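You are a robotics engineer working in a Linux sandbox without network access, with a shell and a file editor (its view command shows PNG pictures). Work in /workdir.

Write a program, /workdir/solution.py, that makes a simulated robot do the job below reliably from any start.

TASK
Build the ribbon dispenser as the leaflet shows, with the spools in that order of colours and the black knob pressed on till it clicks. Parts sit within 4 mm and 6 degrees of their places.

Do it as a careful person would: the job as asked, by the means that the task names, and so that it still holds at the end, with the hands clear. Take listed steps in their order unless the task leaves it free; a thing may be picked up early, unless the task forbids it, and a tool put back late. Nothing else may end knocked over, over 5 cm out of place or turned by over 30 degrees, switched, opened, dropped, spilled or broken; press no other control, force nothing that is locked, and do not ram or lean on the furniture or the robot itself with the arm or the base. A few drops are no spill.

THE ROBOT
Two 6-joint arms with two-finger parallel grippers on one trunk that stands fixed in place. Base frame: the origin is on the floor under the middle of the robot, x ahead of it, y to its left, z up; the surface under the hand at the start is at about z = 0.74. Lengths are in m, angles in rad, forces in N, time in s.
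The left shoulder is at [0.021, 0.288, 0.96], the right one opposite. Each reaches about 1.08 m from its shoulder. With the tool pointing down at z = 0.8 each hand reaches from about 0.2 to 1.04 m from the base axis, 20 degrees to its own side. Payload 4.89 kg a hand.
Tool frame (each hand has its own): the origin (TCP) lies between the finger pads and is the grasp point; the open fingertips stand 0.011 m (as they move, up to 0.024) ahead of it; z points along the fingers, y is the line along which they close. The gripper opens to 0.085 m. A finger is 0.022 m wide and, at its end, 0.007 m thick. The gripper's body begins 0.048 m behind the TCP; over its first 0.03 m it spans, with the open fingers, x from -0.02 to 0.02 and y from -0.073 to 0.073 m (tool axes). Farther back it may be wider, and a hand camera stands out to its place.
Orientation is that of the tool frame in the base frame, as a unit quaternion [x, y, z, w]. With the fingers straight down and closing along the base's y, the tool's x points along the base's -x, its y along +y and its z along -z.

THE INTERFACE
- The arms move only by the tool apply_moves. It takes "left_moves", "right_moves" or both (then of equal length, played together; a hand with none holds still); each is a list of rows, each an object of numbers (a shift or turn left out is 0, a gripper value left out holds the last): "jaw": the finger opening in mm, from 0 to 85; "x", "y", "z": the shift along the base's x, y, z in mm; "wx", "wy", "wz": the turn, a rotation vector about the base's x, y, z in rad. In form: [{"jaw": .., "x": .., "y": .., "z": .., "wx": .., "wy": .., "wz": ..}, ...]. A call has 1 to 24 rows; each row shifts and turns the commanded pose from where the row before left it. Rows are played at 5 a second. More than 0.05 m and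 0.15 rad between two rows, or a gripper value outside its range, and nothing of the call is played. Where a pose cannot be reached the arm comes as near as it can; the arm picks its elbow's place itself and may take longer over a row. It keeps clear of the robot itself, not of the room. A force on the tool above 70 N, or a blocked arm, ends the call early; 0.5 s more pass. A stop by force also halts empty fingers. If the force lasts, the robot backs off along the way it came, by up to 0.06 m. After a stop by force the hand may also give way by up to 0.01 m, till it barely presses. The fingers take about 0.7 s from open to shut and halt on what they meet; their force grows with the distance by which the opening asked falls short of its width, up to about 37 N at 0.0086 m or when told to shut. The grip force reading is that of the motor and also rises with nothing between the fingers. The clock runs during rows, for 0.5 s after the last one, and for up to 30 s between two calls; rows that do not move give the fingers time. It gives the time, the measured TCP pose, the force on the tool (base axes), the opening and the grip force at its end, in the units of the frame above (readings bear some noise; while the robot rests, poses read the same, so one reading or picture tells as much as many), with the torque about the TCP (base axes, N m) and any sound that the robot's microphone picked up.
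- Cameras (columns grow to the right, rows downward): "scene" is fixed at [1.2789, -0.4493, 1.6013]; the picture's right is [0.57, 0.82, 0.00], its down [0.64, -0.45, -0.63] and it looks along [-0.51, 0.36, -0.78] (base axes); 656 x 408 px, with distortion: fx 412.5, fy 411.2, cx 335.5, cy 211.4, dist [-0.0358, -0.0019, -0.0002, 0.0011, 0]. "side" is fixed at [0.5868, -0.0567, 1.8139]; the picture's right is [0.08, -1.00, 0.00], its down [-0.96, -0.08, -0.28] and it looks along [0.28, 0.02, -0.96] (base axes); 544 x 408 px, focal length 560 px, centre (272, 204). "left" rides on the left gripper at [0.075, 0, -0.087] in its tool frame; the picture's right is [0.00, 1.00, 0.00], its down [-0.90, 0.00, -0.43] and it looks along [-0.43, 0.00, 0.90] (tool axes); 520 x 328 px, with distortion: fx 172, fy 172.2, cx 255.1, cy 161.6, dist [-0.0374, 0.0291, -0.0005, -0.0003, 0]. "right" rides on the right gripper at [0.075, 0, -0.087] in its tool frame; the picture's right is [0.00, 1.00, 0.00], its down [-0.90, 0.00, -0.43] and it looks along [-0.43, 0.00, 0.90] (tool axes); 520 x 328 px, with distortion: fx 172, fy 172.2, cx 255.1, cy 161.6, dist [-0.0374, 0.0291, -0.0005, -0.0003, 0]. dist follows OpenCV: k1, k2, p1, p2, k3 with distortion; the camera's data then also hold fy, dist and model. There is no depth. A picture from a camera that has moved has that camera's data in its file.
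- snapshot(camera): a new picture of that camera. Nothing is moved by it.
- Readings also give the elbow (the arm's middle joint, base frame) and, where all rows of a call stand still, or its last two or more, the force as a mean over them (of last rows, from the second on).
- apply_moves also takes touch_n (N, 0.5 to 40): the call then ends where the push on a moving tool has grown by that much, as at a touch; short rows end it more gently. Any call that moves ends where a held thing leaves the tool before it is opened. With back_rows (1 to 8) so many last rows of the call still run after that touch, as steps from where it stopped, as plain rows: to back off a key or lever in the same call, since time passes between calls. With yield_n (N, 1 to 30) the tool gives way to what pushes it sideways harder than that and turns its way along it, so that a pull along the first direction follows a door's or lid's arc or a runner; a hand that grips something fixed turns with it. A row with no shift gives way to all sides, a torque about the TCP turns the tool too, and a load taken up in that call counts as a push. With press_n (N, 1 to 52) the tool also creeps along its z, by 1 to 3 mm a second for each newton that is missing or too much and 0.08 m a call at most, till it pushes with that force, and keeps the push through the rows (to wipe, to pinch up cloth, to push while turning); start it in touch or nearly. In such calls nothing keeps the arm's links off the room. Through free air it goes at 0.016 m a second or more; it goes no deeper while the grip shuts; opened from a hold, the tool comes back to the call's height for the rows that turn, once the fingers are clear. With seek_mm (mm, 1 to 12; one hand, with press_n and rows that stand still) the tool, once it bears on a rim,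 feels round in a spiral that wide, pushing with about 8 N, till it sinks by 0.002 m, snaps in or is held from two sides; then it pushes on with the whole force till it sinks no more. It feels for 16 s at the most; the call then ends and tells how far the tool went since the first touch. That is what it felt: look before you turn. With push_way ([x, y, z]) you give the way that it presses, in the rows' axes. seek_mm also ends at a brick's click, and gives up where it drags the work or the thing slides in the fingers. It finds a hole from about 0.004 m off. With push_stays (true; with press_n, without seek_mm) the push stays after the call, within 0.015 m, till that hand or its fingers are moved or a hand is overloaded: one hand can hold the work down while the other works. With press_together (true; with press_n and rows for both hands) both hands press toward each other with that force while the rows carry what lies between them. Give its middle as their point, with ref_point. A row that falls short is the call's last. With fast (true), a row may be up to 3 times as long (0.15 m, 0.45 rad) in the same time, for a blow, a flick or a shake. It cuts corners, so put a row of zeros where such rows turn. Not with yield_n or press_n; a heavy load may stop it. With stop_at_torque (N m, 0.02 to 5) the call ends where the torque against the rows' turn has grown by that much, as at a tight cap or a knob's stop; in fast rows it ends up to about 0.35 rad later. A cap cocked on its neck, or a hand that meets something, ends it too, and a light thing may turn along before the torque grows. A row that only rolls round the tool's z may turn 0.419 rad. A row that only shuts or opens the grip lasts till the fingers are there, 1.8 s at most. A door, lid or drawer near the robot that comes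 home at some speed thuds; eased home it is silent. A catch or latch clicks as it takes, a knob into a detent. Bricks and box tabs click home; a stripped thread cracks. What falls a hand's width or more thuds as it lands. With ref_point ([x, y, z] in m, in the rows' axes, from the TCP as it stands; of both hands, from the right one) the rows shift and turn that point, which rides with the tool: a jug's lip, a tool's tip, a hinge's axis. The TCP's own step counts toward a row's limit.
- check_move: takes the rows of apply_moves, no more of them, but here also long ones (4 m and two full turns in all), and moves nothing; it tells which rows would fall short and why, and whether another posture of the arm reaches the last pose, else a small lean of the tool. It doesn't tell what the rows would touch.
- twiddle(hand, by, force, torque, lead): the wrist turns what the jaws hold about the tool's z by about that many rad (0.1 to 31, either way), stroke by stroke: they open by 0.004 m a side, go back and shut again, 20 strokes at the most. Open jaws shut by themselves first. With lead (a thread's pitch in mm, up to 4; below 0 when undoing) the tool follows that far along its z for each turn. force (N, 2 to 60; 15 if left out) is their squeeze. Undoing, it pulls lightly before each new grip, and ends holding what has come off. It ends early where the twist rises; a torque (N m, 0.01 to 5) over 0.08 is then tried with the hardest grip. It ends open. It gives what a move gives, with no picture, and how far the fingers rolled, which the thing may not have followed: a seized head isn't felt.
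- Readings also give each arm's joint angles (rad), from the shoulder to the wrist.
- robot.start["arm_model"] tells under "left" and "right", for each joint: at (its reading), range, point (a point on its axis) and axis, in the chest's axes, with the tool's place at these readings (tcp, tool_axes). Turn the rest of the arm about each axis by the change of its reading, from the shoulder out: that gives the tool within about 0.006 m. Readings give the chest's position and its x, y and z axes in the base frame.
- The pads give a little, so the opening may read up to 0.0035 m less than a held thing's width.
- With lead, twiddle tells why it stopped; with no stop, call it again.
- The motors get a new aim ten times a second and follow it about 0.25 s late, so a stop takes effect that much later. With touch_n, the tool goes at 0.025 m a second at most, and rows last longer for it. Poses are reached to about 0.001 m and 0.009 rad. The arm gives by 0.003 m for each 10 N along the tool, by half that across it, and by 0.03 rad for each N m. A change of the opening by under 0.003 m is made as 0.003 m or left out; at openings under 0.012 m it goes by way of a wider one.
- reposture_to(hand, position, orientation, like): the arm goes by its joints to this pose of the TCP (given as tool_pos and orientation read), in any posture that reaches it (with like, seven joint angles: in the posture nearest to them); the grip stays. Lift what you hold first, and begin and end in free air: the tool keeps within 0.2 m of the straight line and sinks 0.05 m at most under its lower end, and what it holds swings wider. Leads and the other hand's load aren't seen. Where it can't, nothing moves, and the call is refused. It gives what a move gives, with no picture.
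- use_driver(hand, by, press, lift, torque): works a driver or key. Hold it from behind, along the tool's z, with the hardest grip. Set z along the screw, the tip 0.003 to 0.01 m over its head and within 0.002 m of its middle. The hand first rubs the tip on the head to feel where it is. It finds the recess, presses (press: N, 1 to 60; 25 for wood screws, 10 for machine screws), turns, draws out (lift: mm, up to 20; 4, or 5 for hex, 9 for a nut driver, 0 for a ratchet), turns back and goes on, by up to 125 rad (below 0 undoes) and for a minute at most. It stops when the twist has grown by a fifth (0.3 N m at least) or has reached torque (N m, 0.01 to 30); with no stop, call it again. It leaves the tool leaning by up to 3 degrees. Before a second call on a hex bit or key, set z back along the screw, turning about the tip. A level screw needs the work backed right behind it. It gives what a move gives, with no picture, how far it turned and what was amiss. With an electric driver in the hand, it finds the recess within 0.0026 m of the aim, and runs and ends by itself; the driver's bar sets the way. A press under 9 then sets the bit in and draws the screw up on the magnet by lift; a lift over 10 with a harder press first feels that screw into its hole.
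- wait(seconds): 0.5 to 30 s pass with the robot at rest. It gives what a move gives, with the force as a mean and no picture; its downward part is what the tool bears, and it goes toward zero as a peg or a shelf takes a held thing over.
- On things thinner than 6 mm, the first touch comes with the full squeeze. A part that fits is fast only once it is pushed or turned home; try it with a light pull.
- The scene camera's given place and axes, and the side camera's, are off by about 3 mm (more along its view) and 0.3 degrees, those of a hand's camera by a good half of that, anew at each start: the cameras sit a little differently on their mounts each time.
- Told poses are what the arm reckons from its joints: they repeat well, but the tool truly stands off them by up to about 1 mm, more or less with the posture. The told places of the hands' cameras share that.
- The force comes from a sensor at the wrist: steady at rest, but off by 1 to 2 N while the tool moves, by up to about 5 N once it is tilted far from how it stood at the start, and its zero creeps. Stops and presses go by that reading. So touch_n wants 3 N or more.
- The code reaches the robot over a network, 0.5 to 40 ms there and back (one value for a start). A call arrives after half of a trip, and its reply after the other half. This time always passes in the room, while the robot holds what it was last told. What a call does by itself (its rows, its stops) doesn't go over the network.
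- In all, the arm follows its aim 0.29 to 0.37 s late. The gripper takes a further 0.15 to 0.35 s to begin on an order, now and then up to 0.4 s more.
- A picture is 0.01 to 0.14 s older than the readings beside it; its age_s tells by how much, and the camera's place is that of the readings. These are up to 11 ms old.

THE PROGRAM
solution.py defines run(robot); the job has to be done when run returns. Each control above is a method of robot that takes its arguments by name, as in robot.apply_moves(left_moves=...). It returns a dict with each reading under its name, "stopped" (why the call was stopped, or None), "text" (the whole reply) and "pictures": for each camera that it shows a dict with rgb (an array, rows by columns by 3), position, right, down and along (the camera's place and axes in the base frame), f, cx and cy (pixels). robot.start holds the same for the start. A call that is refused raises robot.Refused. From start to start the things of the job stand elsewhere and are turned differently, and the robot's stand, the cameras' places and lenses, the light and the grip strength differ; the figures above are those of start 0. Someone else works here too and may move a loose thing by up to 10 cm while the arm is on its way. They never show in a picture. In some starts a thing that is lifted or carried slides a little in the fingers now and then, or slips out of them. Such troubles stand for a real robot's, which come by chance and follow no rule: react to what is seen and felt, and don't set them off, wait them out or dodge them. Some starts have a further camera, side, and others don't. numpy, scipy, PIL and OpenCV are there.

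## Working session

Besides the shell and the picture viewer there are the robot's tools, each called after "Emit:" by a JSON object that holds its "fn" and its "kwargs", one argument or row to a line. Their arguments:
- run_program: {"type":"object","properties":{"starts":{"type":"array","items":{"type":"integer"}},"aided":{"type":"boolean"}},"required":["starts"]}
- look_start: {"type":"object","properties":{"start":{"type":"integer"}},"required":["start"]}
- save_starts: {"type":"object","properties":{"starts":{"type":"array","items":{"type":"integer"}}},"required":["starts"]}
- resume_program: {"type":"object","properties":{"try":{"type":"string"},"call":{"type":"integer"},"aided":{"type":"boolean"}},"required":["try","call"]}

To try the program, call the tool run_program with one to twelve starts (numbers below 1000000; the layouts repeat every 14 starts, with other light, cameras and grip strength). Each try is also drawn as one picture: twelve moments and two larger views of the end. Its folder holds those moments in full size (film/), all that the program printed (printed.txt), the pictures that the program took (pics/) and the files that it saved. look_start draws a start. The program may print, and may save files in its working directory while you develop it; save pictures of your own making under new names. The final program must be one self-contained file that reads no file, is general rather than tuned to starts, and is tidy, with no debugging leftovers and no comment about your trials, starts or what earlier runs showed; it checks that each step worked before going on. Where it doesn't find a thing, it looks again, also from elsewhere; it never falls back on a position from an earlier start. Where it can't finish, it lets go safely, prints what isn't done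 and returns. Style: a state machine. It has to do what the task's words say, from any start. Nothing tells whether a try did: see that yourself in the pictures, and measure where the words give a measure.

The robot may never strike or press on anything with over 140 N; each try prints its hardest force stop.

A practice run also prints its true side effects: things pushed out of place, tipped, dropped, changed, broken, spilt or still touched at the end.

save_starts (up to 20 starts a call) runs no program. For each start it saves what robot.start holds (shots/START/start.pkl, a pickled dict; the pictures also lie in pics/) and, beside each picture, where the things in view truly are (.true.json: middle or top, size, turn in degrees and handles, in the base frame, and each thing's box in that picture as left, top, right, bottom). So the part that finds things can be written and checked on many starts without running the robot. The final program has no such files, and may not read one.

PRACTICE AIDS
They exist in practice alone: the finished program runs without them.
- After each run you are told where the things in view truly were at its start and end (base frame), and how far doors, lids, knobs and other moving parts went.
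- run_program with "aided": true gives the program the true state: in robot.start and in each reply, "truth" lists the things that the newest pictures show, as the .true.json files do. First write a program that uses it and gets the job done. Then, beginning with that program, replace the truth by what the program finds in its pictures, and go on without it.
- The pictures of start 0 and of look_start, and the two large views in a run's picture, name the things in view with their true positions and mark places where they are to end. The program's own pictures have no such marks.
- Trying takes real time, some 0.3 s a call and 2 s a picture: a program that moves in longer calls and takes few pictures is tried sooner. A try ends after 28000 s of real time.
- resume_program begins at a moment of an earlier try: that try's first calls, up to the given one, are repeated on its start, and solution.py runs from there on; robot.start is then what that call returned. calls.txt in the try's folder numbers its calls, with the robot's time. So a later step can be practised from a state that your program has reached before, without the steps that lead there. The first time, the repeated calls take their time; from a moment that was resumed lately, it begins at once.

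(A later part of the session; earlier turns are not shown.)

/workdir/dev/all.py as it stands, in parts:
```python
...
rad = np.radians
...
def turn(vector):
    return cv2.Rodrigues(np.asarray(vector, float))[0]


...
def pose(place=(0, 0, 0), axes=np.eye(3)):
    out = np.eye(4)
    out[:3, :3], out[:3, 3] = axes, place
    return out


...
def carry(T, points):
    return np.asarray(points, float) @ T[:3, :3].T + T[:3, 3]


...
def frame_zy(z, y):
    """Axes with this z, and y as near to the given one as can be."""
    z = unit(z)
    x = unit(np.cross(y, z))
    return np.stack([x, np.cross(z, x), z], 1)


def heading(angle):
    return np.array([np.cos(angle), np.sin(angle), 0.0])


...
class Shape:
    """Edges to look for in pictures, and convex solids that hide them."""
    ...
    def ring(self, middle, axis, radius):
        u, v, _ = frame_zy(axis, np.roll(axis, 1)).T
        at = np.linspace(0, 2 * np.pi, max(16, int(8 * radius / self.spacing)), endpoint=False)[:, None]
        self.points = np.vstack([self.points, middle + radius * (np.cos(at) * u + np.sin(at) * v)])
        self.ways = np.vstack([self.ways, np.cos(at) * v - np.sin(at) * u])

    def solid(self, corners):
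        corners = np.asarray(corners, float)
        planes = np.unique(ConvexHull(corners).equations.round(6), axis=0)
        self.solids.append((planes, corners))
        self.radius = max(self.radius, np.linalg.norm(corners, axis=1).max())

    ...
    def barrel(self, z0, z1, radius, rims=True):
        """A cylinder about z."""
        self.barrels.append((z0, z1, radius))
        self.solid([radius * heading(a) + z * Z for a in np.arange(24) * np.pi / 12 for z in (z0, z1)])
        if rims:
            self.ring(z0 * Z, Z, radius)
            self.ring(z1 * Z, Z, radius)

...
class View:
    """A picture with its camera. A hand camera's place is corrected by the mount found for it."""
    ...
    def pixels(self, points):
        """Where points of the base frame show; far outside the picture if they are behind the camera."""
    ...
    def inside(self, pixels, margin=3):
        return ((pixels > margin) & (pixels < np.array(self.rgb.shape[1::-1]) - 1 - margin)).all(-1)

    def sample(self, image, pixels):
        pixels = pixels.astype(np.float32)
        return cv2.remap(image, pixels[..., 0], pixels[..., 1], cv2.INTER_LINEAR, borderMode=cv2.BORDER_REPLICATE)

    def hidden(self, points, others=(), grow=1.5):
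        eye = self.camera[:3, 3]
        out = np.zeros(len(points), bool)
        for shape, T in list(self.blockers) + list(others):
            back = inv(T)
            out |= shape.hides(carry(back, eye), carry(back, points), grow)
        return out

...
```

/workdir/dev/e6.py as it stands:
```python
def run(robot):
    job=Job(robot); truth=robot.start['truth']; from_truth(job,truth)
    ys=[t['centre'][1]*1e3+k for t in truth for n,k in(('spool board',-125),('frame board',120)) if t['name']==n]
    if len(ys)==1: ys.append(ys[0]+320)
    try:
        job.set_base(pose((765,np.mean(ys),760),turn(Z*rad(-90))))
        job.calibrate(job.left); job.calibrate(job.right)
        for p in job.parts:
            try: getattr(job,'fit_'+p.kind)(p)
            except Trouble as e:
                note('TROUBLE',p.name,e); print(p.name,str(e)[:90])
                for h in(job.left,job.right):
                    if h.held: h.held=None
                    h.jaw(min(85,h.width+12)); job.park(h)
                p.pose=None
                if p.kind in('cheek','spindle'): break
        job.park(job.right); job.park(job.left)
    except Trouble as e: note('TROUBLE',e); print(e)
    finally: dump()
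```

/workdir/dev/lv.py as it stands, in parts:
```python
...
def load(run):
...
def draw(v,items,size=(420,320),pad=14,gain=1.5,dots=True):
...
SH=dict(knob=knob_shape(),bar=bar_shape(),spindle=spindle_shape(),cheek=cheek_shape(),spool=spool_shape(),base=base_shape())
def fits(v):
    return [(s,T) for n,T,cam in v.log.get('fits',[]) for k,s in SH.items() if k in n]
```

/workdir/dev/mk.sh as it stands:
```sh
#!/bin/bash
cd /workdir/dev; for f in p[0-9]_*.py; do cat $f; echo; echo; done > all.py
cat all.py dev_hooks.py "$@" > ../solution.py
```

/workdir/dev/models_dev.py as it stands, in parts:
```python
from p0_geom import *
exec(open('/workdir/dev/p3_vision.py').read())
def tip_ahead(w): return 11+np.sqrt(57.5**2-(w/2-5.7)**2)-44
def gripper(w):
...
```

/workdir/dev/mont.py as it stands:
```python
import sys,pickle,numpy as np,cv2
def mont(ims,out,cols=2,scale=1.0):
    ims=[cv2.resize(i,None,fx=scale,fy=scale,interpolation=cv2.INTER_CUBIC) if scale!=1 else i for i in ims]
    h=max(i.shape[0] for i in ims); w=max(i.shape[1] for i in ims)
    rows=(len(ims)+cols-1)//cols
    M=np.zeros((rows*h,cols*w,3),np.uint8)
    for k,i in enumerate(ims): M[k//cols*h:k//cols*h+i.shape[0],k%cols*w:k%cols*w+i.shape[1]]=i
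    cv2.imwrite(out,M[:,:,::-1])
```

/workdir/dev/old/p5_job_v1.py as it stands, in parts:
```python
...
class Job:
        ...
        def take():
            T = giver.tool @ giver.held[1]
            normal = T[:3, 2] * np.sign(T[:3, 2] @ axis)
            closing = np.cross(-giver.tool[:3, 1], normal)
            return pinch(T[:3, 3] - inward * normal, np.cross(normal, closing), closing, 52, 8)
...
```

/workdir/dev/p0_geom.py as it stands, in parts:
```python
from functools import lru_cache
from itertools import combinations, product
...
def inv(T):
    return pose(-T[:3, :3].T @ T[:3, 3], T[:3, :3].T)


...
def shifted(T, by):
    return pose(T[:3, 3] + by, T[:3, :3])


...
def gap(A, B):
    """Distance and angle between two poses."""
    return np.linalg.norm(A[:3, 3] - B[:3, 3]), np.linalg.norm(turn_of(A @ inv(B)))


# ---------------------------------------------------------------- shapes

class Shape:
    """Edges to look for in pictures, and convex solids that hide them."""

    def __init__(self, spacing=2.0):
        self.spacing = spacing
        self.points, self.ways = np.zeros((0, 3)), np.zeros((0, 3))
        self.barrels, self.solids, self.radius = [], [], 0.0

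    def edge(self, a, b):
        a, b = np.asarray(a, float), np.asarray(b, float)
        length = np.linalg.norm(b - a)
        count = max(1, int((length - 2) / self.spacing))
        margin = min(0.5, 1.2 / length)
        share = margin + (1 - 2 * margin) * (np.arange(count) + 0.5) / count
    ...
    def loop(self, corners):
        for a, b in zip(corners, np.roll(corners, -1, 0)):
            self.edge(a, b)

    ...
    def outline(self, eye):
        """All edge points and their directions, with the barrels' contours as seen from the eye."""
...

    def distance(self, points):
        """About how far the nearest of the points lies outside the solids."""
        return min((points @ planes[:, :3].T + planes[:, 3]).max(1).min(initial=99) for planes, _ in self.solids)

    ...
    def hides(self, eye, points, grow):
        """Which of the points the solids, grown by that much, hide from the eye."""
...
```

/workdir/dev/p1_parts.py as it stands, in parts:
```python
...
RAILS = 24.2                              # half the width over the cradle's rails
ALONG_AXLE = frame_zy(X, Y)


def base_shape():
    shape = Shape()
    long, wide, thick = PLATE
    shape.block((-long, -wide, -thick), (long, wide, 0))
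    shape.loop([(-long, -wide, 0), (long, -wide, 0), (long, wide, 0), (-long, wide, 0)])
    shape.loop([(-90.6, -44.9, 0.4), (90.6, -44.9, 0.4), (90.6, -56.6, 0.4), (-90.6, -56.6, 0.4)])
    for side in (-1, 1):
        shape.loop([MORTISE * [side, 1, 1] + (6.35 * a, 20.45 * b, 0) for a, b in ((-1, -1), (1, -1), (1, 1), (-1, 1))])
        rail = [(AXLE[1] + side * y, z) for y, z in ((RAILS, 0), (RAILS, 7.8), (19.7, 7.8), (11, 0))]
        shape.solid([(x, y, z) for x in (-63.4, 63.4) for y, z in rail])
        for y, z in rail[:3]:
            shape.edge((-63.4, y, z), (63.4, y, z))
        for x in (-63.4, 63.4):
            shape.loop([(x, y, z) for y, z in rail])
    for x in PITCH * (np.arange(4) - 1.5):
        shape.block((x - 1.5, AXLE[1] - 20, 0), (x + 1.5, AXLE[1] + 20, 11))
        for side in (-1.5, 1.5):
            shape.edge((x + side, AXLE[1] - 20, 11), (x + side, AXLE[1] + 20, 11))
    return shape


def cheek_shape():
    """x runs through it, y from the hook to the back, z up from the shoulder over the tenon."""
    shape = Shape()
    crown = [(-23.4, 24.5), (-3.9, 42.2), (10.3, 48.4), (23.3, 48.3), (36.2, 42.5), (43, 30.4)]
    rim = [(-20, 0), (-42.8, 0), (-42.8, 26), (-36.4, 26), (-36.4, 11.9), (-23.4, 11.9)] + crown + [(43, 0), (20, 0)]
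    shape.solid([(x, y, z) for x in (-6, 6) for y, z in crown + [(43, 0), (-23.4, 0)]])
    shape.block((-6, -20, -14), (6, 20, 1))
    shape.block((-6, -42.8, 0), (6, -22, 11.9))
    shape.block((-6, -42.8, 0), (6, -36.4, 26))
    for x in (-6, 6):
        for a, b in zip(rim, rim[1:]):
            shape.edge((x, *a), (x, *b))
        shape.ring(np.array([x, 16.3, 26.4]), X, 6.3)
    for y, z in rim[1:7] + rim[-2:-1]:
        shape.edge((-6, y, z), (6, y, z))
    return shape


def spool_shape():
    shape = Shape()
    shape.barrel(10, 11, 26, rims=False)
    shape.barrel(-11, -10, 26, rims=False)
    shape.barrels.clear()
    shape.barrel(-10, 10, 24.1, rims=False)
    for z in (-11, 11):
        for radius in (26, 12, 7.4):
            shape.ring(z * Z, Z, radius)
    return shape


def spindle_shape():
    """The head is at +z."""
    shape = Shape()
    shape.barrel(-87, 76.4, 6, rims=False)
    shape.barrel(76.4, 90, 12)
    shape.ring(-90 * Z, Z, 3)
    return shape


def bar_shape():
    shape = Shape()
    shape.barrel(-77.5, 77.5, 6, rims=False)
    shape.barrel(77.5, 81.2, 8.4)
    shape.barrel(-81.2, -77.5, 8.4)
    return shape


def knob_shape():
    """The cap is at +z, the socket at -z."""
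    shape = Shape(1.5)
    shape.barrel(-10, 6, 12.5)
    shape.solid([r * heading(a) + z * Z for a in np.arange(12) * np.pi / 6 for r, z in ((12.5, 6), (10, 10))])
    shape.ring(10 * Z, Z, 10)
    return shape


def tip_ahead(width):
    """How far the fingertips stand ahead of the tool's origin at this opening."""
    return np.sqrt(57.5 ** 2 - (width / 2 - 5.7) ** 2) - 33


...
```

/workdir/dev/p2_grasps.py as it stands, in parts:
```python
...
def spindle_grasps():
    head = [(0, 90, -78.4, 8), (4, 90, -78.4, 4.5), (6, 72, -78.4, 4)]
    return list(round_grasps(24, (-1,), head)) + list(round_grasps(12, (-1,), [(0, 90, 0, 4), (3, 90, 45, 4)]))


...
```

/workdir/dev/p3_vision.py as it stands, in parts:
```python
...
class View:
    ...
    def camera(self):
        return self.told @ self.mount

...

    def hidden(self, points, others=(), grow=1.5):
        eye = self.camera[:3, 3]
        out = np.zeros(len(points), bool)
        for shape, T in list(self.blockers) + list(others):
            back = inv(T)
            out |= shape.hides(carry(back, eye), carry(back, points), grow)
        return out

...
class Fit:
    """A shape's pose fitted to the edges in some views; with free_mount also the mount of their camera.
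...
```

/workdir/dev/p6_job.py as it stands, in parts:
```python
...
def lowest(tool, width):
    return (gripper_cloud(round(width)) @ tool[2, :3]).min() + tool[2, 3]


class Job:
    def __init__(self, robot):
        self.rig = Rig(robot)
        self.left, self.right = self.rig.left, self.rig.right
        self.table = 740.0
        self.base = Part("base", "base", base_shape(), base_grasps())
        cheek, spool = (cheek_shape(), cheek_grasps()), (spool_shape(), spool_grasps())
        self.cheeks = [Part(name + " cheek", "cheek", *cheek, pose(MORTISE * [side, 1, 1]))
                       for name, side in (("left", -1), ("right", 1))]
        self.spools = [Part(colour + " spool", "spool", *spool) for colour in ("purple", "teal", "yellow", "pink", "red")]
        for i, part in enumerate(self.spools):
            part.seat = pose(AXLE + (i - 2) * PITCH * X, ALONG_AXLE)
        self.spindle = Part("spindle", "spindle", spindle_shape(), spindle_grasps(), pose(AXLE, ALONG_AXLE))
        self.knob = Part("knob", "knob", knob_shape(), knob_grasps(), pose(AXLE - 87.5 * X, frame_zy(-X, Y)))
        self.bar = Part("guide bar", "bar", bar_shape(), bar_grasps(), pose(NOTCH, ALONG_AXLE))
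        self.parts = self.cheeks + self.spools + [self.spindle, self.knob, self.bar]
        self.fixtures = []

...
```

View /workdir/v/a.png

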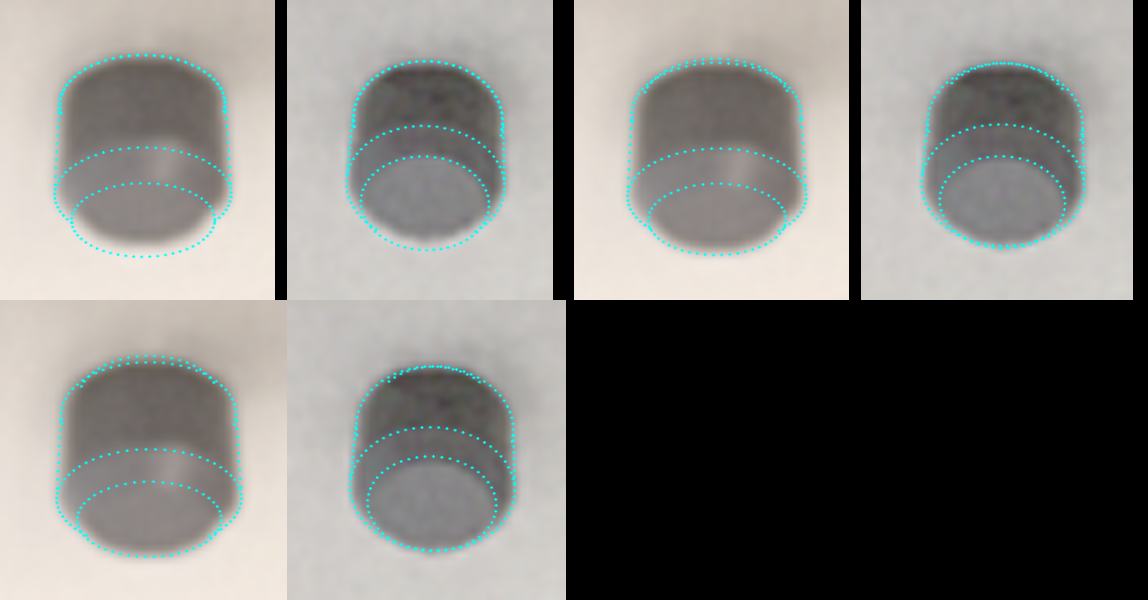

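```bash
cd /workdir/dev && python3 - <<'E'
s=open('p1_parts.py').read()
a=s.index('def knob_shape'); b=s.index('def tip_ahead')
s=s[:a]+'''def knob_shape():
    """The cap is at +z, the socket at -z."""
    shape = Shape(1.5)
    shape.barrel(-8, 6, 12.4)
    for low, high in (((12.4, 6), (9.4, 10)), ((11, -10), (12.4, -8))):
        shape.solid([r * heading(a) + z * Z for a in np.arange(24) * np.pi / 12 for r, z in (low, high)])
    for radius, z in ((9.4, 10), (11, -10), (6, -10)):
        shape.ring(z * Z, Z, radius)
    return shape


'''+s[b:]
open('p1_parts.py','w').write(s)
s=open('p2_grasps.py').read()
s=s.replace("head = [(0, 90, -78.4, 8), (4, 90, -78.4, 4.5), (6, 72, -78.4, 4)]","head = [(0, 90, -79.6, 8), (4, 90, -79.6, 4.5), (6, 72, -79.6, 4)]")
open('p2_grasps.py','w').write(s)
E
./mk.sh e6.py
python3 - <<'E'
exec(open('/workdir/dev/lv.py').read())
V=load('005_start3')
mont([v.rgb for v in V],'../v/a.png',2,1.2)
E
```

```text
(no output)
```

View /workdir/v/a.png

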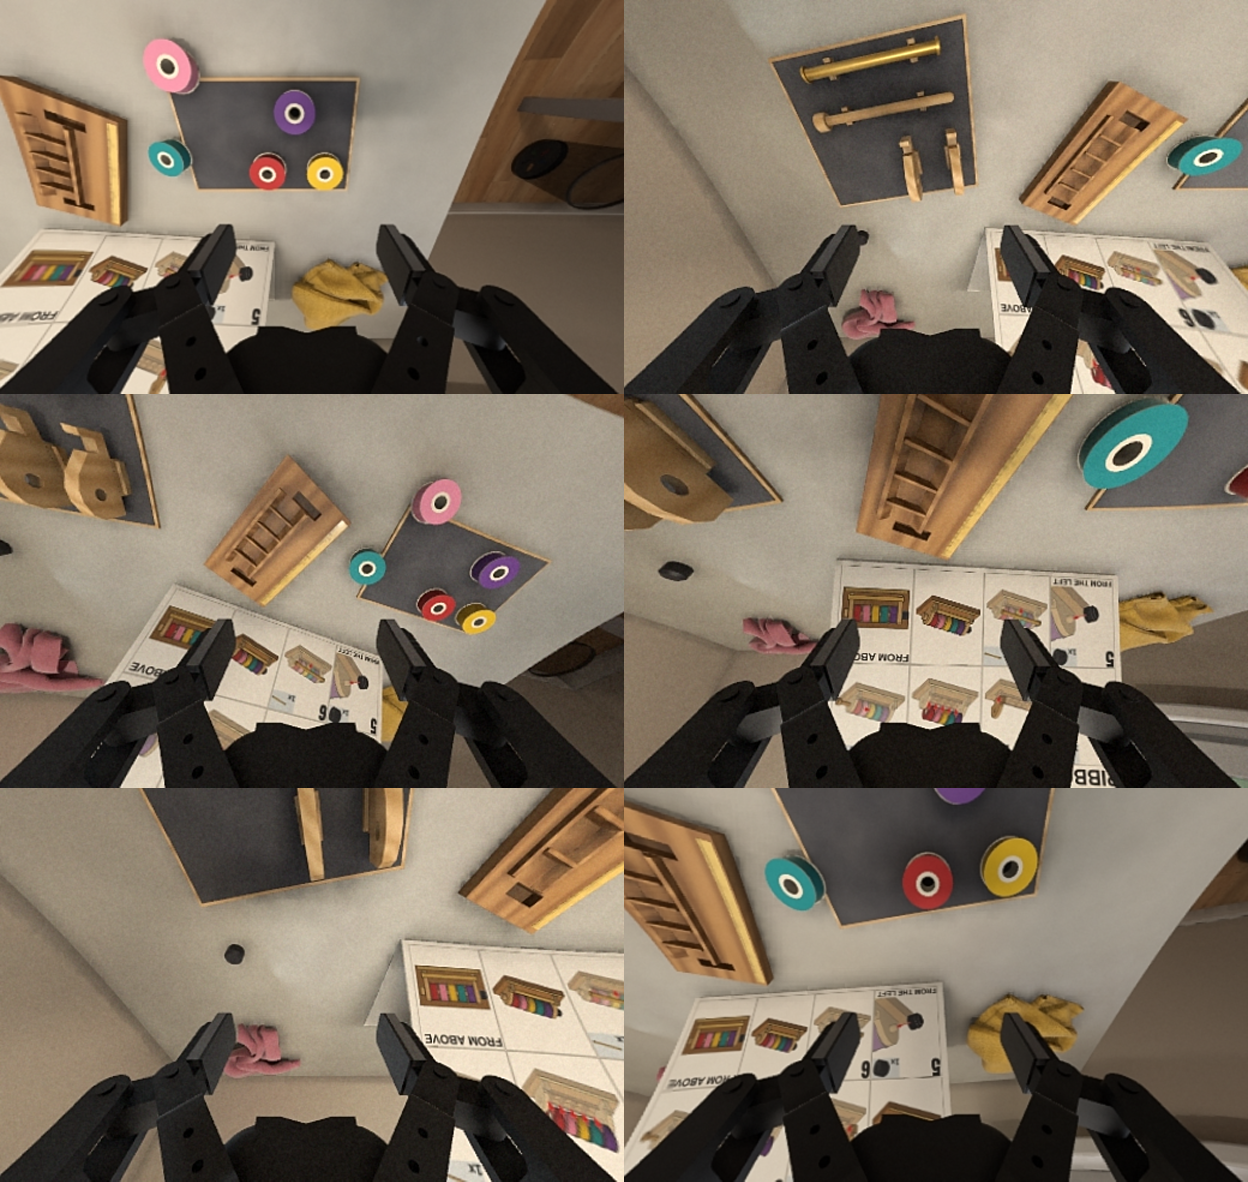

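```bash
cd /workdir/dev && python3 - <<'E'
exec(open('/workdir/dev/lv.py').read())
import glob,json
for k in range(14):
    tr={}
    for f in glob.glob('/workdir/shots/%d/**/*.true.json'%k,recursive=True):
        d=json.load(open(f)); d=d if isinstance(d,list) else d['things']
        for t in d: tr[t['name']]=t
    print(k,*[(n[:5],(np.array(tr[n]['centre'][:2])*1e3).round().astype(int).tolist(),int(tr[n]['yaw'])) for n in('leaflet','dispenser base','spool board','frame board','end knob') if n in tr])
V=load('005_start3')
t=[t for t in V[3].log['truth'] if t['name']=='leaflet'][0]; print(t)
c=np.array(t['centre'])*1e3; R=turn(Z*rad(t['yaw']))
ims=[]
for v in (V[3],V[4],V[5]):
  for tilt in (30,):
    u,w=np.meshgrid(np.arange(-230,230,.75),np.arange(320,-20,-.75))
    foot=c-96*R[:,1]; foot[2]=740
    P=foot+u[...,None]*R[:,0]+w[...,None]*(R[:,1]*np.sin(rad(tilt))+Z*np.cos(rad(tilt)))
    ims.append(v.sample(v.rgb,v.pixels(P)))
S=pickle.load(open('/workdir/shots/3/start.pkl','rb'))
print(S['pictures'].keys())
v=View(S['pictures']['left']); ims.append(v.sample(v.rgb,v.pixels(P)))
mont(ims,'../v/a.png',2)
E
```

```text
0 ('dispe', [860, -36], -37) ('frame', [865, -317], -90) ('end k', [965, -426], 131)
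1 ('dispe', [850, -4], -123) ('spool', [801, 315], -90) ('frame', [801, -259], -88) ('end k', [981, -303], -173)
2 ('dispe', [803, -48], -87) ('spool', [824, 257], -80) ('frame', [807, -317], -90) ('end k', [661, -294], 62)
3 ('dispe', [837, -81], 156) ('spool', [802, 203], -90) ('frame', [789, -380], -80) ('end k', [984, -451], -69)
4 ('dispe', [824, -44], 18) ('spool', [812, 247], -93) ('frame', [780, -312], -100) ('end k', [866, -352], -134)
5 ('dispe', [838, 30], -107) ('frame', [833, -261], -91) ('end k', [1025, -294], -156)
6 ('dispe', [887, -28], -30) ('frame', [867, -276], -87) ('end k', [720, -260], 65)
7 ('dispe', [860, -17], -180) ('frame', [857, -267], -90) ('end k', [977, -322], -160)
8 ('dispe', [790, 12], -41) ('frame', [799, -262], -91) ('end k', [893, -358], 138)
9 ('dispe', [905, -67], -25) ('frame', [848, -315], -94) ('end k', [1042, -305], -82)
10 ('dispe', [861, -93], -124) ('spool', [856, 195], -90) ('frame', [857, -367], -90) ('end k', [933, -411], -51)
11 ('dispe', [859, -24], 40) ('frame', [857, -317], -90) ('end k', [709, -275], -95)
12 ('dispe', [837, -8], -75) ('spool', [792, 310], -92) ('frame', [807, -267], -90) ('end k', [833, -326], 68)
13 ('dispe', [767, -106], 178) ('frame', [798, -353], -86) ('end k', [944, -470], 30)
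{'name': 'leaflet', 'centre': [1.076, -0.019, 0.873], 'size': [0.42, 0.193, 0.265], 'yaw': -95.0, 'tilt': 0, 'foot_top_z': [0.74, 1.005]}
dict_keys(['scene', 'right', 'left', 'side'])
```

View /workdir/v/a.png

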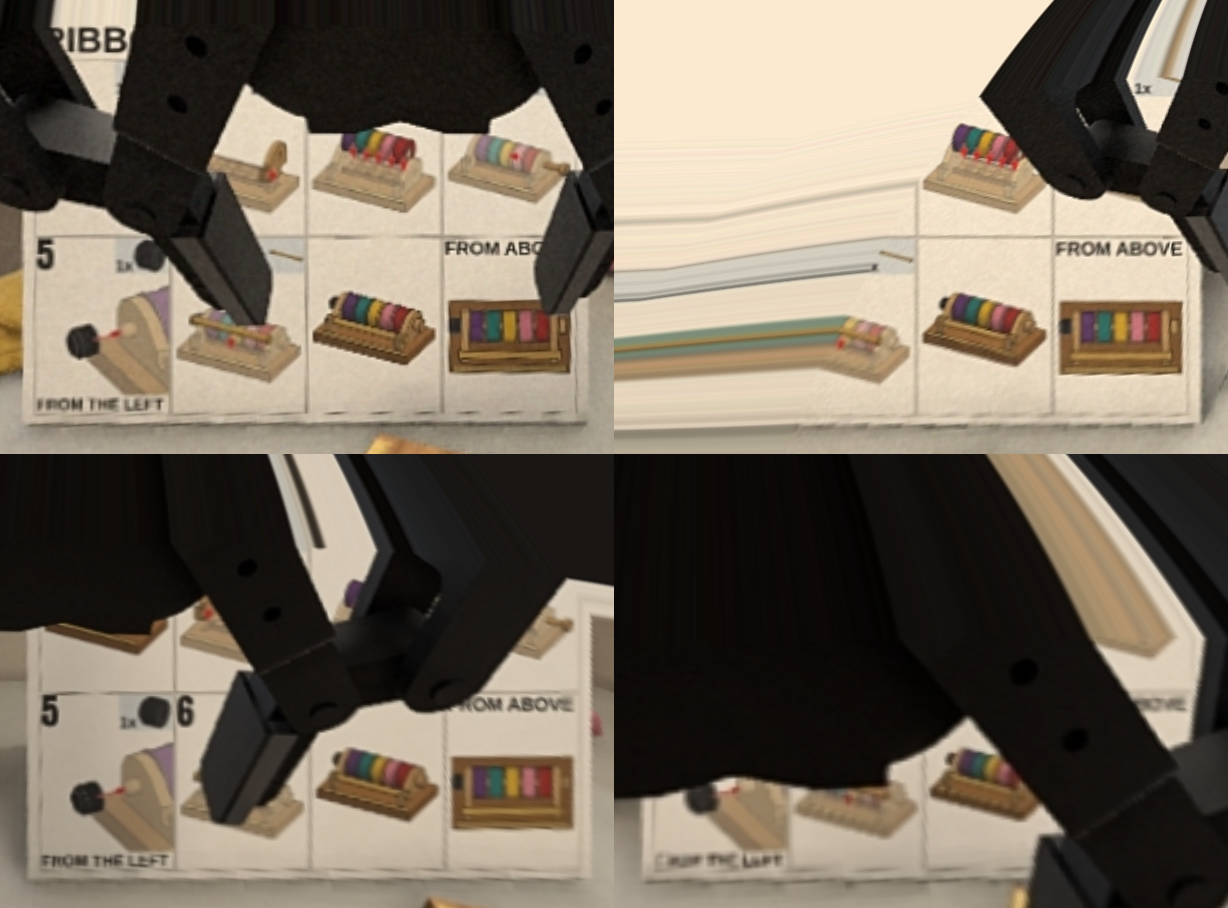

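```bash
cd /workdir/dev && cat >> lv.py <<'E'
def truth_of(V):
    tr={}
    for v in V:
        for t in v.log.get('truth') or []: tr.setdefault(t['name']+(str(round(t['centre'][1]*50)) if 'cheek' in t['name'] else ''),t)
    return tr
def true_pose(t):
    c=np.array(t['centre'])*1e3; n=t['name']; R=turn(Z*rad(t.get('yaw',0)))
    if n=='dispenser base': return 'base',pose((c[0],c[1],760),R)
    if 'satin' in n: return 'spool',pose(c)
    if 'cheek' in n: return 'cheek',pose(c-17*Z,R)
    if n=='spindle': return 'spindle',pose(c,frame_zy(-R[:,1],Z))
    if 'guide' in n: return 'bar',pose(c,frame_zy(R[:,1],Z))
    if 'knob' in n: return 'knob',pose(c)
    return n,pose(c,R)
E
python3 - <<'E'
exec(open('/workdir/dev/lv.py').read())
np.set_printoptions(precision=2)
rng=np.random.default_rng(0)
def white(v):
    P=np.stack(np.meshgrid(np.arange(680,960,10.),np.arange(-500,500,10.),[740.]),-1).reshape(-1,3)
    px=v.pixels(P); ok=v.inside(px)&~v.hidden(P); c=v.sample(v.tone,px[ok][None])[0]+4
    c=c[c.mean(1)>np.median(c.mean(1))]; s=c.max(1)/c.min(1)
    return np.median(c[s<=np.percentile(s,50)],0)
D={}
for k in(1,2,3,4,7,9,10,13):
    V=load('005_start%d'%k); tr=truth_of(V)
    print(k,[white(v).round().astype(int).tolist() for v in V[:3]])
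    for v in V:
        w=white(v)
        for n,t in tr.items():
            kind,T=true_pose(t); a=rng.uniform(0,7,60)
            if kind=='spool': P=np.c_[19*np.cos(a),19*np.sin(a),0*a+11]; key=n
            elif kind=='base': P=np.c_[rng.uniform(-90,90,60),rng.uniform(-40,52,60),0*a]; key=kind
            elif kind=='cheek': P=np.c_[0*a,rng.uniform(-15,35,60),rng.uniform(5,15,60)]; key=kind
            elif kind in('spindle','bar'): P=np.c_[2*np.cos(a),2*np.sin(a),rng.uniform(-70,70,60)]; key=kind
            elif kind=='knob': P=np.c_[5*np.cos(a),5*np.sin(a),0*a]; key=kind
            elif kind=='frame board': P=np.c_[rng.uniform(60,110,60),rng.uniform(30,100,60),0*a-3]; key='felt'
            else: continue
            P=carry(T,P); px=v.pixels(P); ok=v.inside(px)&~v.hidden(P,grow=6)
            if ok.sum()>20:
                c=np.log((v.sample(v.tone,px[ok][None])[0]+4)/w)
                D.setdefault(key,[]).append(np.c_[c[:,0]-c[:,1],c[:,2]-c[:,1],c.mean(1)])
for k,x in D.items():
    x=np.vstack(x); print(k[:8].ljust(8),*[np.percentile(x[:,i],[3,50,97]) for i in range(3)])
E
```

```text
1 [[158, 145, 129], [178, 162, 144], [194, 177, 158]]
2 [[187, 173, 155], [178, 175, 160], [173, 171, 158]]
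3 [[179, 171, 158], [199, 187, 168], [169, 160, 145]]
4 [[230, 231, 212], [226, 220, 204], [219, 214, 200]]
7 [[170, 172, 160], [147, 142, 124], [177, 172, 155]]
9 [[212, 193, 181], [175, 169, 161], [155, 150, 142]]
10 [[246, 242, 230], [141, 133, 125], [232, 225, 210]]
13 [[195, 186, 169], [170, 155, 137], [186, 170, 151]]
base     [0.21 0.27 0.41] [-0.59 -0.31 -0.2 ] [-1.5  -0.48 -0.14]
purple s [0.22 0.38 0.43] [0.4  0.67 0.78] [-0.66 -0.43 -0.29]
teal sat [-1.11 -0.98 -0.45] [0.04 0.07 0.1 ] [-0.89 -0.47 -0.07]
yellow s [0.05 0.14 0.18] [-1.32 -0.96 -0.52] [-0.46 -0.18  0.02]
pink sat [0.28 0.4  0.46] [0.15 0.2  0.25] [-0.39  0.07  0.14]
red sati [0.46 0.93 1.15] [-0.01  0.03  0.11] [-0.89 -0.6  -0.19]
cheek    [0.14 0.21 0.27] [-0.43 -0.33 -0.23] [-1.1  -0.6  -0.04]
spindle  [0.15 0.18 0.21] [-0.34 -0.3  -0.23] [-0.6  -0.19  0.02]
bar      [0.03 0.16 0.2 ] [-0.61 -0.53 -0.23] [-0.49 -0.16  0.19]
knob     [-0.03  0.    0.2 ] [-0.31  0.06  0.09] [-1.69 -1.07 -0.09]
felt     [-0.03 -0.01  0.02] [0.04 0.08 0.1 ] [-1.1  -0.81 -0.47]
```

```bash
cd /workdir/dev && python3 - <<'E'
s=open('p0_geom.py').read()
s=s.replace("from functools import lru_cache","from functools import cached_property, lru_cache")
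s=s.replace('''    """Edges to look for in pictures, and convex solids that hide them."""

    def __init__(self, spacing=2.0):
        self.spacing = spacing
''','''    """Edges to look for in pictures, convex solids that hide them, and marks that show the thing's colour."""

    def __init__(self, marks=(), spacing=2.0):
        self.marks, self.spacing = np.array(marks, float), spacing
''')
s=s.replace('''    def distance(self, points):''','''    @cached_property
    def aspects(self):
        """For each of the SIGHTS, an even sample of the edge points seen from there, and their directions."""
        samples = []
        for eye in 400 * SIGHTS:
            points, ways = self.outline(eye)
            seen = np.flatnonzero(~self.hides(eye, points, -0.4))
            seen = seen[np.linspace(0, len(seen) - 1, 56).astype(int)] if len(seen) else np.zeros(56, int)
            samples.append((points[seen], ways[seen]))
        return np.array(samples).swapaxes(0, 1)

    def distance(self, points):''')
s=s.replace('''# ---------------------------------------------------------------- shapes
''','''def spread_directions(count):
    z = 1 - (2 * np.arange(count) + 1) / count
    return np.array([np.sqrt(1 - h * h) * heading(2.39996 * k) + h * Z for k, h in enumerate(z)])


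SIGHTS = spread_directions(240)


# ---------------------------------------------------------------- shapes
''')
open('p0_geom.py','w').write(s)
s=open('p1_parts.py').read()
s=s.replace("def base_shape():\n    shape = Shape()","def base_shape():\n    shape = Shape(list(product((-85, -45, 0, 45, 85), (-35, -14, 50), (0,))))")
s=s.replace('''over the tenon."""
    shape = Shape()''','''over the tenon."""
    shape = Shape([(0, y, z) for y, z in ((-39, 18), (-33, 5), (-15, 8), (-14, 24), (0, 16), (0, 34), (16, 8), (16, 41),
                                          (35, 8), (34, 30), (-12, -7), (12, -7))])''')
s=s.replace("def spool_shape():\n    shape = Shape()","def spool_shape():\n    shape = Shape([19.5 * heading(k * np.pi / 6) for k in range(12)])")
s=s.replace('''at +z."""
    shape = Shape()''','''at +z."""
    shape = Shape([z * Z for z in np.linspace(-82, 83, 12)])''')
s=s.replace("def bar_shape():\n    shape = Shape()","def bar_shape():\n    shape = Shape([z * Z for z in np.linspace(-75, 75, 12)])")
s=s.replace("shape = Shape(1.5)","shape = Shape(list(product((-5, 5), repeat=3)), 1.5)")
s=s.replace('''def tip_ahead''','''def on_leaflet(right, up):
    """A point of the printed sheet. The leaflet's frame lies in the middle of its lower edge, y away from the reader."""
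    return np.array([right, up * np.sin(rad(30)), up * np.cos(rad(30))])


def leaflet_shape():
    shape = Shape([on_leaflet(151.5 + right, up) for right in (-36, -18, 0, 18, 38) for up in (52, 72, 88)], 4)
    shape.solid([on_leaflet(right, up) + Y for right in (-210, 210) for up in (0, 305)]
                + [(right, 193, 0) for right in (-210, 210)])
    shape.loop([on_leaflet(*at) for at in ((106, 40), (197, 40), (197, 94), (106, 94))])
    shape.loop([on_leaflet(*at) for at in ((-210, 2), (210, 2), (210, 300), (-210, 300))])
    shape.edge(on_leaflet(-202, 143), on_leaflet(202, 143))
    for right in (-101.3, 0, 101.3):
        shape.edge(on_leaflet(right, 10), on_leaflet(right, 275))
    return shape


def tip_ahead''')
s=s.replace("ALONG_AXLE = frame_zy(X, Y)\n","ALONG_AXLE = frame_zy(X, Y)\nTABLE = 740.0\nBOARD = 6.0                               # the thickness of the boards that the parts lie on\n")
open('p1_parts.py','w').write(s)
s=open('p3_vision.py').read()
s=s.replace('''    def hidden(self, points''','''    def shows(self, points, grow=4):
        """Which of the points are in the picture and not behind a gripper."""
        return self.inside(self.pixels(points)) & ~self.hidden(points, grow=grow)

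    def at(self, image, points):
        return self.sample(image, self.pixels(points)[None])[0]

    @cached_property
    def colour(self):
        """Per pixel the logarithms of red / green, blue / green and brightness, relative to the table top."""
        grid = np.array(list(product(range(660, 960, 10), range(-500, 500, 10), (TABLE,))))
        grid = grid[self.shows(grid)]
        seen = 4 + (self.at(self.tone, grid) if len(grid) > 40 else self.tone[::8, ::8].reshape(-1, 3))
        seen = seen[seen.mean(1) >= np.median(seen.mean(1))]
        vivid = seen.max(1) / seen.min(1)
        log = np.log((self.tone + 4) / np.median(seen[vivid <= np.median(vivid)], 0)).astype(np.float32)
        return np.dstack([log[..., 0] - log[..., 1], log[..., 2] - log[..., 1], log.mean(2)])

    @cached_property
    def clear(self):
        """1 for the pixels that no gripper covers."""
        rows, columns = np.mgrid[0:self.rgb.shape[0]:4, 0:self.rgb.shape[1]:4]
        lens = np.array([[self.focal[0], 0, self.centre[0]], [0, self.focal[1], self.centre[1]], [0, 0, 1]])
        flat = cv2.undistortPoints(np.dstack([columns, rows]).reshape(-1, 1, 2) + 1.5, lens, self.dist)[:, 0]
        covered = self.hidden(carry(self.camera, 600 * np.c_[flat, np.ones(len(flat))]), grow=3).reshape(rows.shape)
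        clear = cv2.resize((~covered).astype(np.float32), self.rgb.shape[1::-1], interpolation=cv2.INTER_NEAREST)
        return np.pad(clear[2:-2, 2:-2], 2)

    @cached_property
    def edges(self):
        """For eight directions, how much each pixel speaks for or against an edge that runs that way."""
        smooth = cv2.GaussianBlur(self.colour, (0, 0), 0.7) * np.float32([1.2, 1.2, 1])
        dx, dy = (cv2.Sobel(smooth, cv2.CV_32F, k, 1 - k) / 8 for k in (1, 0))
        xx, yy, xy = (dx * dx).sum(2), (dy * dy).sum(2), (dx * dy).sum(2)
        power, across = np.hypot(xx - yy, 2 * xy), np.arctan2(2 * xy, xx - yy) / 2
        strength = power / (power + 0.03 ** 2)
        maps = np.array([cv2.GaussianBlur(cv2.dilate(strength * np.sin(across - np.float32(k * np.pi / 8)) ** 8,
                                                     np.ones((3, 3))), (0, 0), 0.7) for k in range(8)])
        return (maps - cv2.blur(maps.mean(0), (15, 15)) - 0.15) * self.clear

    def hidden(self, points''')
open('p3_vision.py','w').write(s)
s=open('p6_job.py').read()
s=s.replace("        self.table = 740.0\n","").replace("self.table","TABLE")
open('p6_job.py','w').write(s)
E
cat > p5_find.py <<'E'
# ---------------------------------------------------------------- finding things

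def looks_like(kind, colour):
    """Which of the colours (as in View.colour) a thing of this kind can have."""
    red, blue, light = np.moveaxis(colour, -1, 0)
    vivid, hue = np.hypot(red, blue), np.degrees(np.arctan2(-blue, red))
    if kind == "table":
        return (vivid < 0.11) & (light > -0.42)
    if kind == "knob":
        return (vivid < 0.22) & (light < -0.3)
    if kind == "spool":
        return (vivid > 0.27) & ((hue < 25) | (hue > 71))
    if kind == "leaflet":
        return vivid > 0.17
    return (vivid > 0.16) & (hue > 28) & (hue < (100 if kind == "bar" else 78))


def stances(kind, shape, anyhow):
    """The poses, over the origin, in which a thing may lie: as it rests on a flat top, or else leaning anyhow."""
    def slopes(*degrees):
        return [turn(Y * rad(angle)) @ Z for angle in degrees]
    ups, step, supports = {
        "base": ([Z], 3, (0,)),
        "leaflet": ([Z], 2, (0,)),
        "cheek": ([Z, X, -X, Y, -Y, -Z], 6, (0, BOARD)),
        "spool": (slopes(0, 12, 90), 15, (0, BOARD)),
        "knob": (slopes(0, 20, 90, 180), 20, (0, BOARD)),
        "spindle": (slopes(89), 3, (0, BOARD + 1)),
        "bar": (slopes(90), 3, (0, BOARD, 11))}[kind]
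    if anyhow and kind not in ("base", "leaflet"):
        ups, step, supports = {
            "cheek": (spread_directions(110), 12, (0, BOARD, 20)),
            "spool": (slopes(*range(0, 91, 15)), 15, (0, 6, 13, 21, 29, 38, 47, 56, 66)),
            "knob": (slopes(*range(0, 181, 30)), 30, (0, 6, 13, 20, 28)),
            "spindle": (slopes(*range(62, 120, 4)), 4, (0, BOARD, 20, 60)),
            "bar": (slopes(*range(62, 91, 4)), 4, (0, BOARD, 20, 35, 55, 72))}[kind]
    poses = []
    for up in ups:
        upright = frame_zy(up, Y if abs(up[1]) < 0.9 else Z).T
        symmetric = kind in ("spool", "knob") and abs(up[2]) > 0.999
        for yaw in (0,) if symmetric else range(-130, -49, step) if kind == "leaflet" else range(0, 360, step):
            T = pose(axes=turn(Z * rad(yaw)) @ upright)
            T = shifted(T, -carry(T, shape.marks.mean(0)) * [1, 1, 0] - shape.lowest(T) * Z)
            poses += [shifted(T, (TABLE + support) * Z) for support in supports]
    return np.array(poses)


def guesses(kind, shape, views, anyhow, near=None):
    """Tries all stances at all places of the right colour, and yields the poses that the pictures favour most."""
    poses = stances(kind, shape, anyhow)
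    tints = [looks_like(kind, view.colour).astype(np.float32) for view in views]
    evidence = [np.concatenate([view.edges, [(3 * tint - 2.4) * view.clear]]).ravel() for view, tint in zip(views, tints)]
    step = 3 if kind in ("knob", "spindle", "bar") else 4
    places = np.array(list(product(range(*(900, 1300) if kind == "leaflet" else (590, 1110), step),
                                   range(-600, 560, step), (0,))), float)
    if near is not None:
        places = places[np.linalg.norm((places - near)[:, :2], axis=1) < 130]
    heights = poses[:, 2, :3] @ shape.marks.mean(0) + poses[:, 2, 3]
    likely = np.zeros(len(places), bool)
    for height in np.unique((heights / 8).round()) * 8:
        votes = np.zeros((2, len(places)))
        for view, tint in zip(views, tints):
            column, row = np.clip(view.pixels(places + height * Z), 0, np.array(tint.shape[::-1]) - 1).round().astype(int).T
            size = 15 if kind in ("spool", "base", "leaflet") else 5
            votes += view.clear[row, column] * [cv2.blur(tint, (size, size))[row, column] > 0.3, np.ones(len(places))]
        likely |= (votes[0] > 0.6 * votes[1]) & (votes[0] > 1.5 * (len(views) > 2))
    places, found = places[likely], []
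    tiles, tile_of = np.unique(places // 40, axis=0, return_inverse=True)
    for number in range(len(tiles)):
        spots = places[tile_of.ravel() == number]
        for batch in np.array_split(poses, 1 + len(poses) // 400):
            scores = sum(template_scores(shape, batch, spots, view, maps) for view, maps in zip(views, evidence))
            for k in np.argsort(-scores.max(0))[:12]:
                found.append((scores[:, k].max(), shifted(batch[k], spots[scores[:, k].argmax()])))
    told = []
    for score, T in sorted(found, key=lambda entry: -entry[0]):
        if score > 0 and not any(alike(kind, T, other) for other in told):
            told.append(T)
            yield score, T


def alike(kind, A, B):
    along = A[:3, 2] @ B[:3, 2]
    turned = (gap(A, B)[1] > 0.45 if kind in ("base", "cheek", "leaflet")
              else (abs(along) if kind in ("spool", "bar") else along) < 0.9)
    return gap(A, B)[0] < (25 if kind in ("spindle", "bar", "base", "leaflet") else 10) and not turned


def template_scores(shape, poses, spots, view, maps):
    """What one view says for each of the poses, shifted to each of the spots (which lie close together)."""
    middle, eye = spots.mean(0), view.camera[:3, 3]
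    axes, origins = poses[:, :3, :3], poses[:, :3, 3] + middle
    if not view.inside(view.pixels(origins[:1] + axes[0] @ shape.marks.mean(0)), -30)[0]:
        return np.zeros((len(spots), len(poses)), np.float32)
    aspect = (np.einsum("nij,ni->nj", axes, eye - origins) @ SIGHTS.T).argmax(1)
    points, ways = (local[aspect] @ axes.swapaxes(1, 2) for local in shape.aspects)
    points = np.hstack([points, shape.marks @ axes.swapaxes(1, 2)]) + origins[:, None]
    at = view.pixels(points)
    along = view.pixels(points[:, :ways.shape[1]] + ways) - at[:, :ways.shape[1]]
    layer = np.full(at.shape[:2], 8, np.int32)
    layer[:, :ways.shape[1]] = (np.arctan2(along[..., 1], along[..., 0]) * 8 / np.pi).round() % 8
    linear = np.float32([at + 0.5, view.pixels(points + X) - at, view.pixels(points + Y) - at]).reshape(3, -1, 2)
    offsets = np.float32(np.c_[np.ones(len(spots)), (spots - middle)[:, :2]])
    height, width = view.rgb.shape[:2]
    column, row = (np.clip(offsets @ linear[..., k], 0, size - 1).astype(np.int32) for k, size in enumerate((width, height)))
    scores = maps.take((layer.ravel() * height + row) * width + column).reshape(len(spots), *layer.shape).sum(2)
    return scores * min(1, 330 / np.linalg.norm(eye - origins[0])) ** 2


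def colours_at(points, views, others=()):
    """The colours that the views show at these points."""
    seen = [view.at(view.colour, points)[view.shows(points) & ~view.hidden(points, others, 0)] for view in views]
    return np.vstack(seen)


def search(kind, shape, views, others, anyhow=False, near=None, wanted=1):
    """Fits of the things of this kind that the views show apart from the known others, the surest first."""
    fits, slack = [], (5, 5, 1, .004, .004, .06) if kind in ("base", "leaflet") else (5, 5, 3, .1, .1, .1)
    for score, T in guesses(kind, shape, views, anyhow, near):
        if len(fits) == 6 + 4 * wanted:
            break
        if not overlaps(shape, T, others):
            fit = Fit(shape, T, views, slack, (3, 2, 1.5), others)
            colours = colours_at(carry(fit.pose, shape.marks), views, others)
            fit.tint = looks_like(kind, colours).sum() / max(len(colours), 1)
            fit.merit = (fit.count - 0.45 * fit.tried) * fit.tint
            fit.score = score
            fits.append(fit)
    chosen = []
    for fit in sorted(fits, key=lambda fit: -fit.merit):
        if not overlaps(shape, fit.pose, others + [(shape, other.pose) for other in chosen]):
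            chosen.append(fit)
    return chosen


def overlaps(shape, T, others):
    points = carry(T, shape.marks)
    return any(other.distance(carry(inv(at), points)) < -1 for other, at in others
               if gap(T, at)[0] < shape.radius + other.radius)
E
./mk.sh e6.py; cat > tf.py <<'E'
exec(open('/workdir/dev/lv.py').read())
import time
SH['leaflet']=leaflet_shape()
def test(run,kinds,idx=None,verbose=True):
    V=load(run); tr=truth_of(V); V=[V[i] for i in idx] if idx else V
    truth={}
    for t in tr.values():
        k,T=true_pose(t)
        if k=='leaflet': T=pose((T[:3,3]-96*T[:3,1])*[1,1,0]+740*Z,T[:3,:3])
        truth.setdefault(k,[]).append(T)
    others=[]
    for kind,n in (('base',1),('leaflet',1),('spool',5),('cheek',2),('spindle',1),('bar',1),('knob',1)):
        if kind in kinds:
            t0=time.time(); F=search(kind,SH[kind],V,others,wanted=n); out=[]
            for j,f in enumerate(F[:n+1]):
                T=min(truth[kind],key=lambda T:gap(T,f.pose)[0]); d=gap(T,f.pose)
                a=np.degrees(d[1] if kind in('base','cheek','leaflet') else np.arccos(np.clip(abs(T[:3,2]@f.pose[:3,2]) if kind in('spool','bar') else T[:3,2]@f.pose[:3,2],-1,1)))
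                out.append('%s%.0fmm %.0f° s%.2f n%d t%.2f sc%.0f'%('NEXT ' if j==n else '',d[0],a,f.share,f.count,f.tint,f.score))
            print(run[4:],kind,'%.0fs'%(time.time()-t0),' | '.join(out if n<3 else out[-2:]),flush=True)
        others+=[(SH[kind],T) for T in truth.get(kind,[])]
if __name__=='__main__':
    for r in sys.argv[2:]: test(r,sys.argv[1].split(','))
E
export OMP_NUM_THREADS=1; python3 tf.py base,leaflet,spool,cheek,spindle,bar,knob 005_start3 & python3 tf.py base,leaflet,spool,cheek,spindle,bar,knob 005_start4 > /tmp/o4; wait; cat /tmp/o4
```

```text
start3 base 10s 1mm 0° s0.77 n4103 t1.00 sc107 | NEXT 2mm 180° s0.50 n2635 t0.99 sc67
start3 leaflet 4s 2mm 0° s0.76 n1531 t0.97 sc48 | NEXT 449mm 1° s0.15 n148 t0.97 sc6
start3 spool 4s 2mm 11° s0.89 n437 t0.88 sc44 | NEXT 244mm 88° s0.50 n360 t1.00 sc3
start3 cheek 31s 1mm 1° s0.92 n550 t1.00 sc70 | 2mm 1° s0.79 n353 t1.00 sc49 | NEXT 523mm 176° s0.40 n117 t0.00 sc42
start3 spindle 15s 365mm 56° s0.35 n163 t0.00 sc71 | NEXT 611mm 170° s0.33 n167 t0.00 sc32
start3 bar 24s 916mm 80° s0.47 n269 t0.85 sc15 | NEXT 631mm 11° s0.29 n147 t0.00 sc30
start3 knob 3s 2mm 1° s0.87 n435 t1.00 sc44 | NEXT 718mm 91° s0.54 n237 t1.00 sc23
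start4 base 8s 4mm 0° s0.62 n2995 t1.00 sc95 | NEXT 30mm 0° s0.58 n2557 t0.89 sc51
start4 leaflet 3s 3mm 2° s0.49 n947 t0.98 sc41 | NEXT 462mm 4° s0.17 n111 t0.88 sc5
start4 spool 4s 1mm 14° s0.54 n261 t0.67 sc25 | NEXT 14mm 14° s0.52 n252 t0.75 sc9
start4 cheek 24s 2mm 0° s0.87 n638 t0.98 sc80 | 2mm 1° s0.82 n494 t1.00 sc70 | NEXT 94mm 173° s0.68 n199 t0.95 sc32
start4 spindle 9s 2mm 1° s0.84 n295 t1.00 sc28 | NEXT 873mm 79° s0.39 n149 t0.89 sc10
start4 bar 16s 65mm 5° s0.49 n128 t0.00 sc15 | NEXT 861mm 82° s0.42 n165 t0.83 sc10
start4 knob 3s 4mm 9° s0.58 n249 t1.00 sc18 | NEXT 654mm 80° s0.33 n98 t0.50 sc17
```

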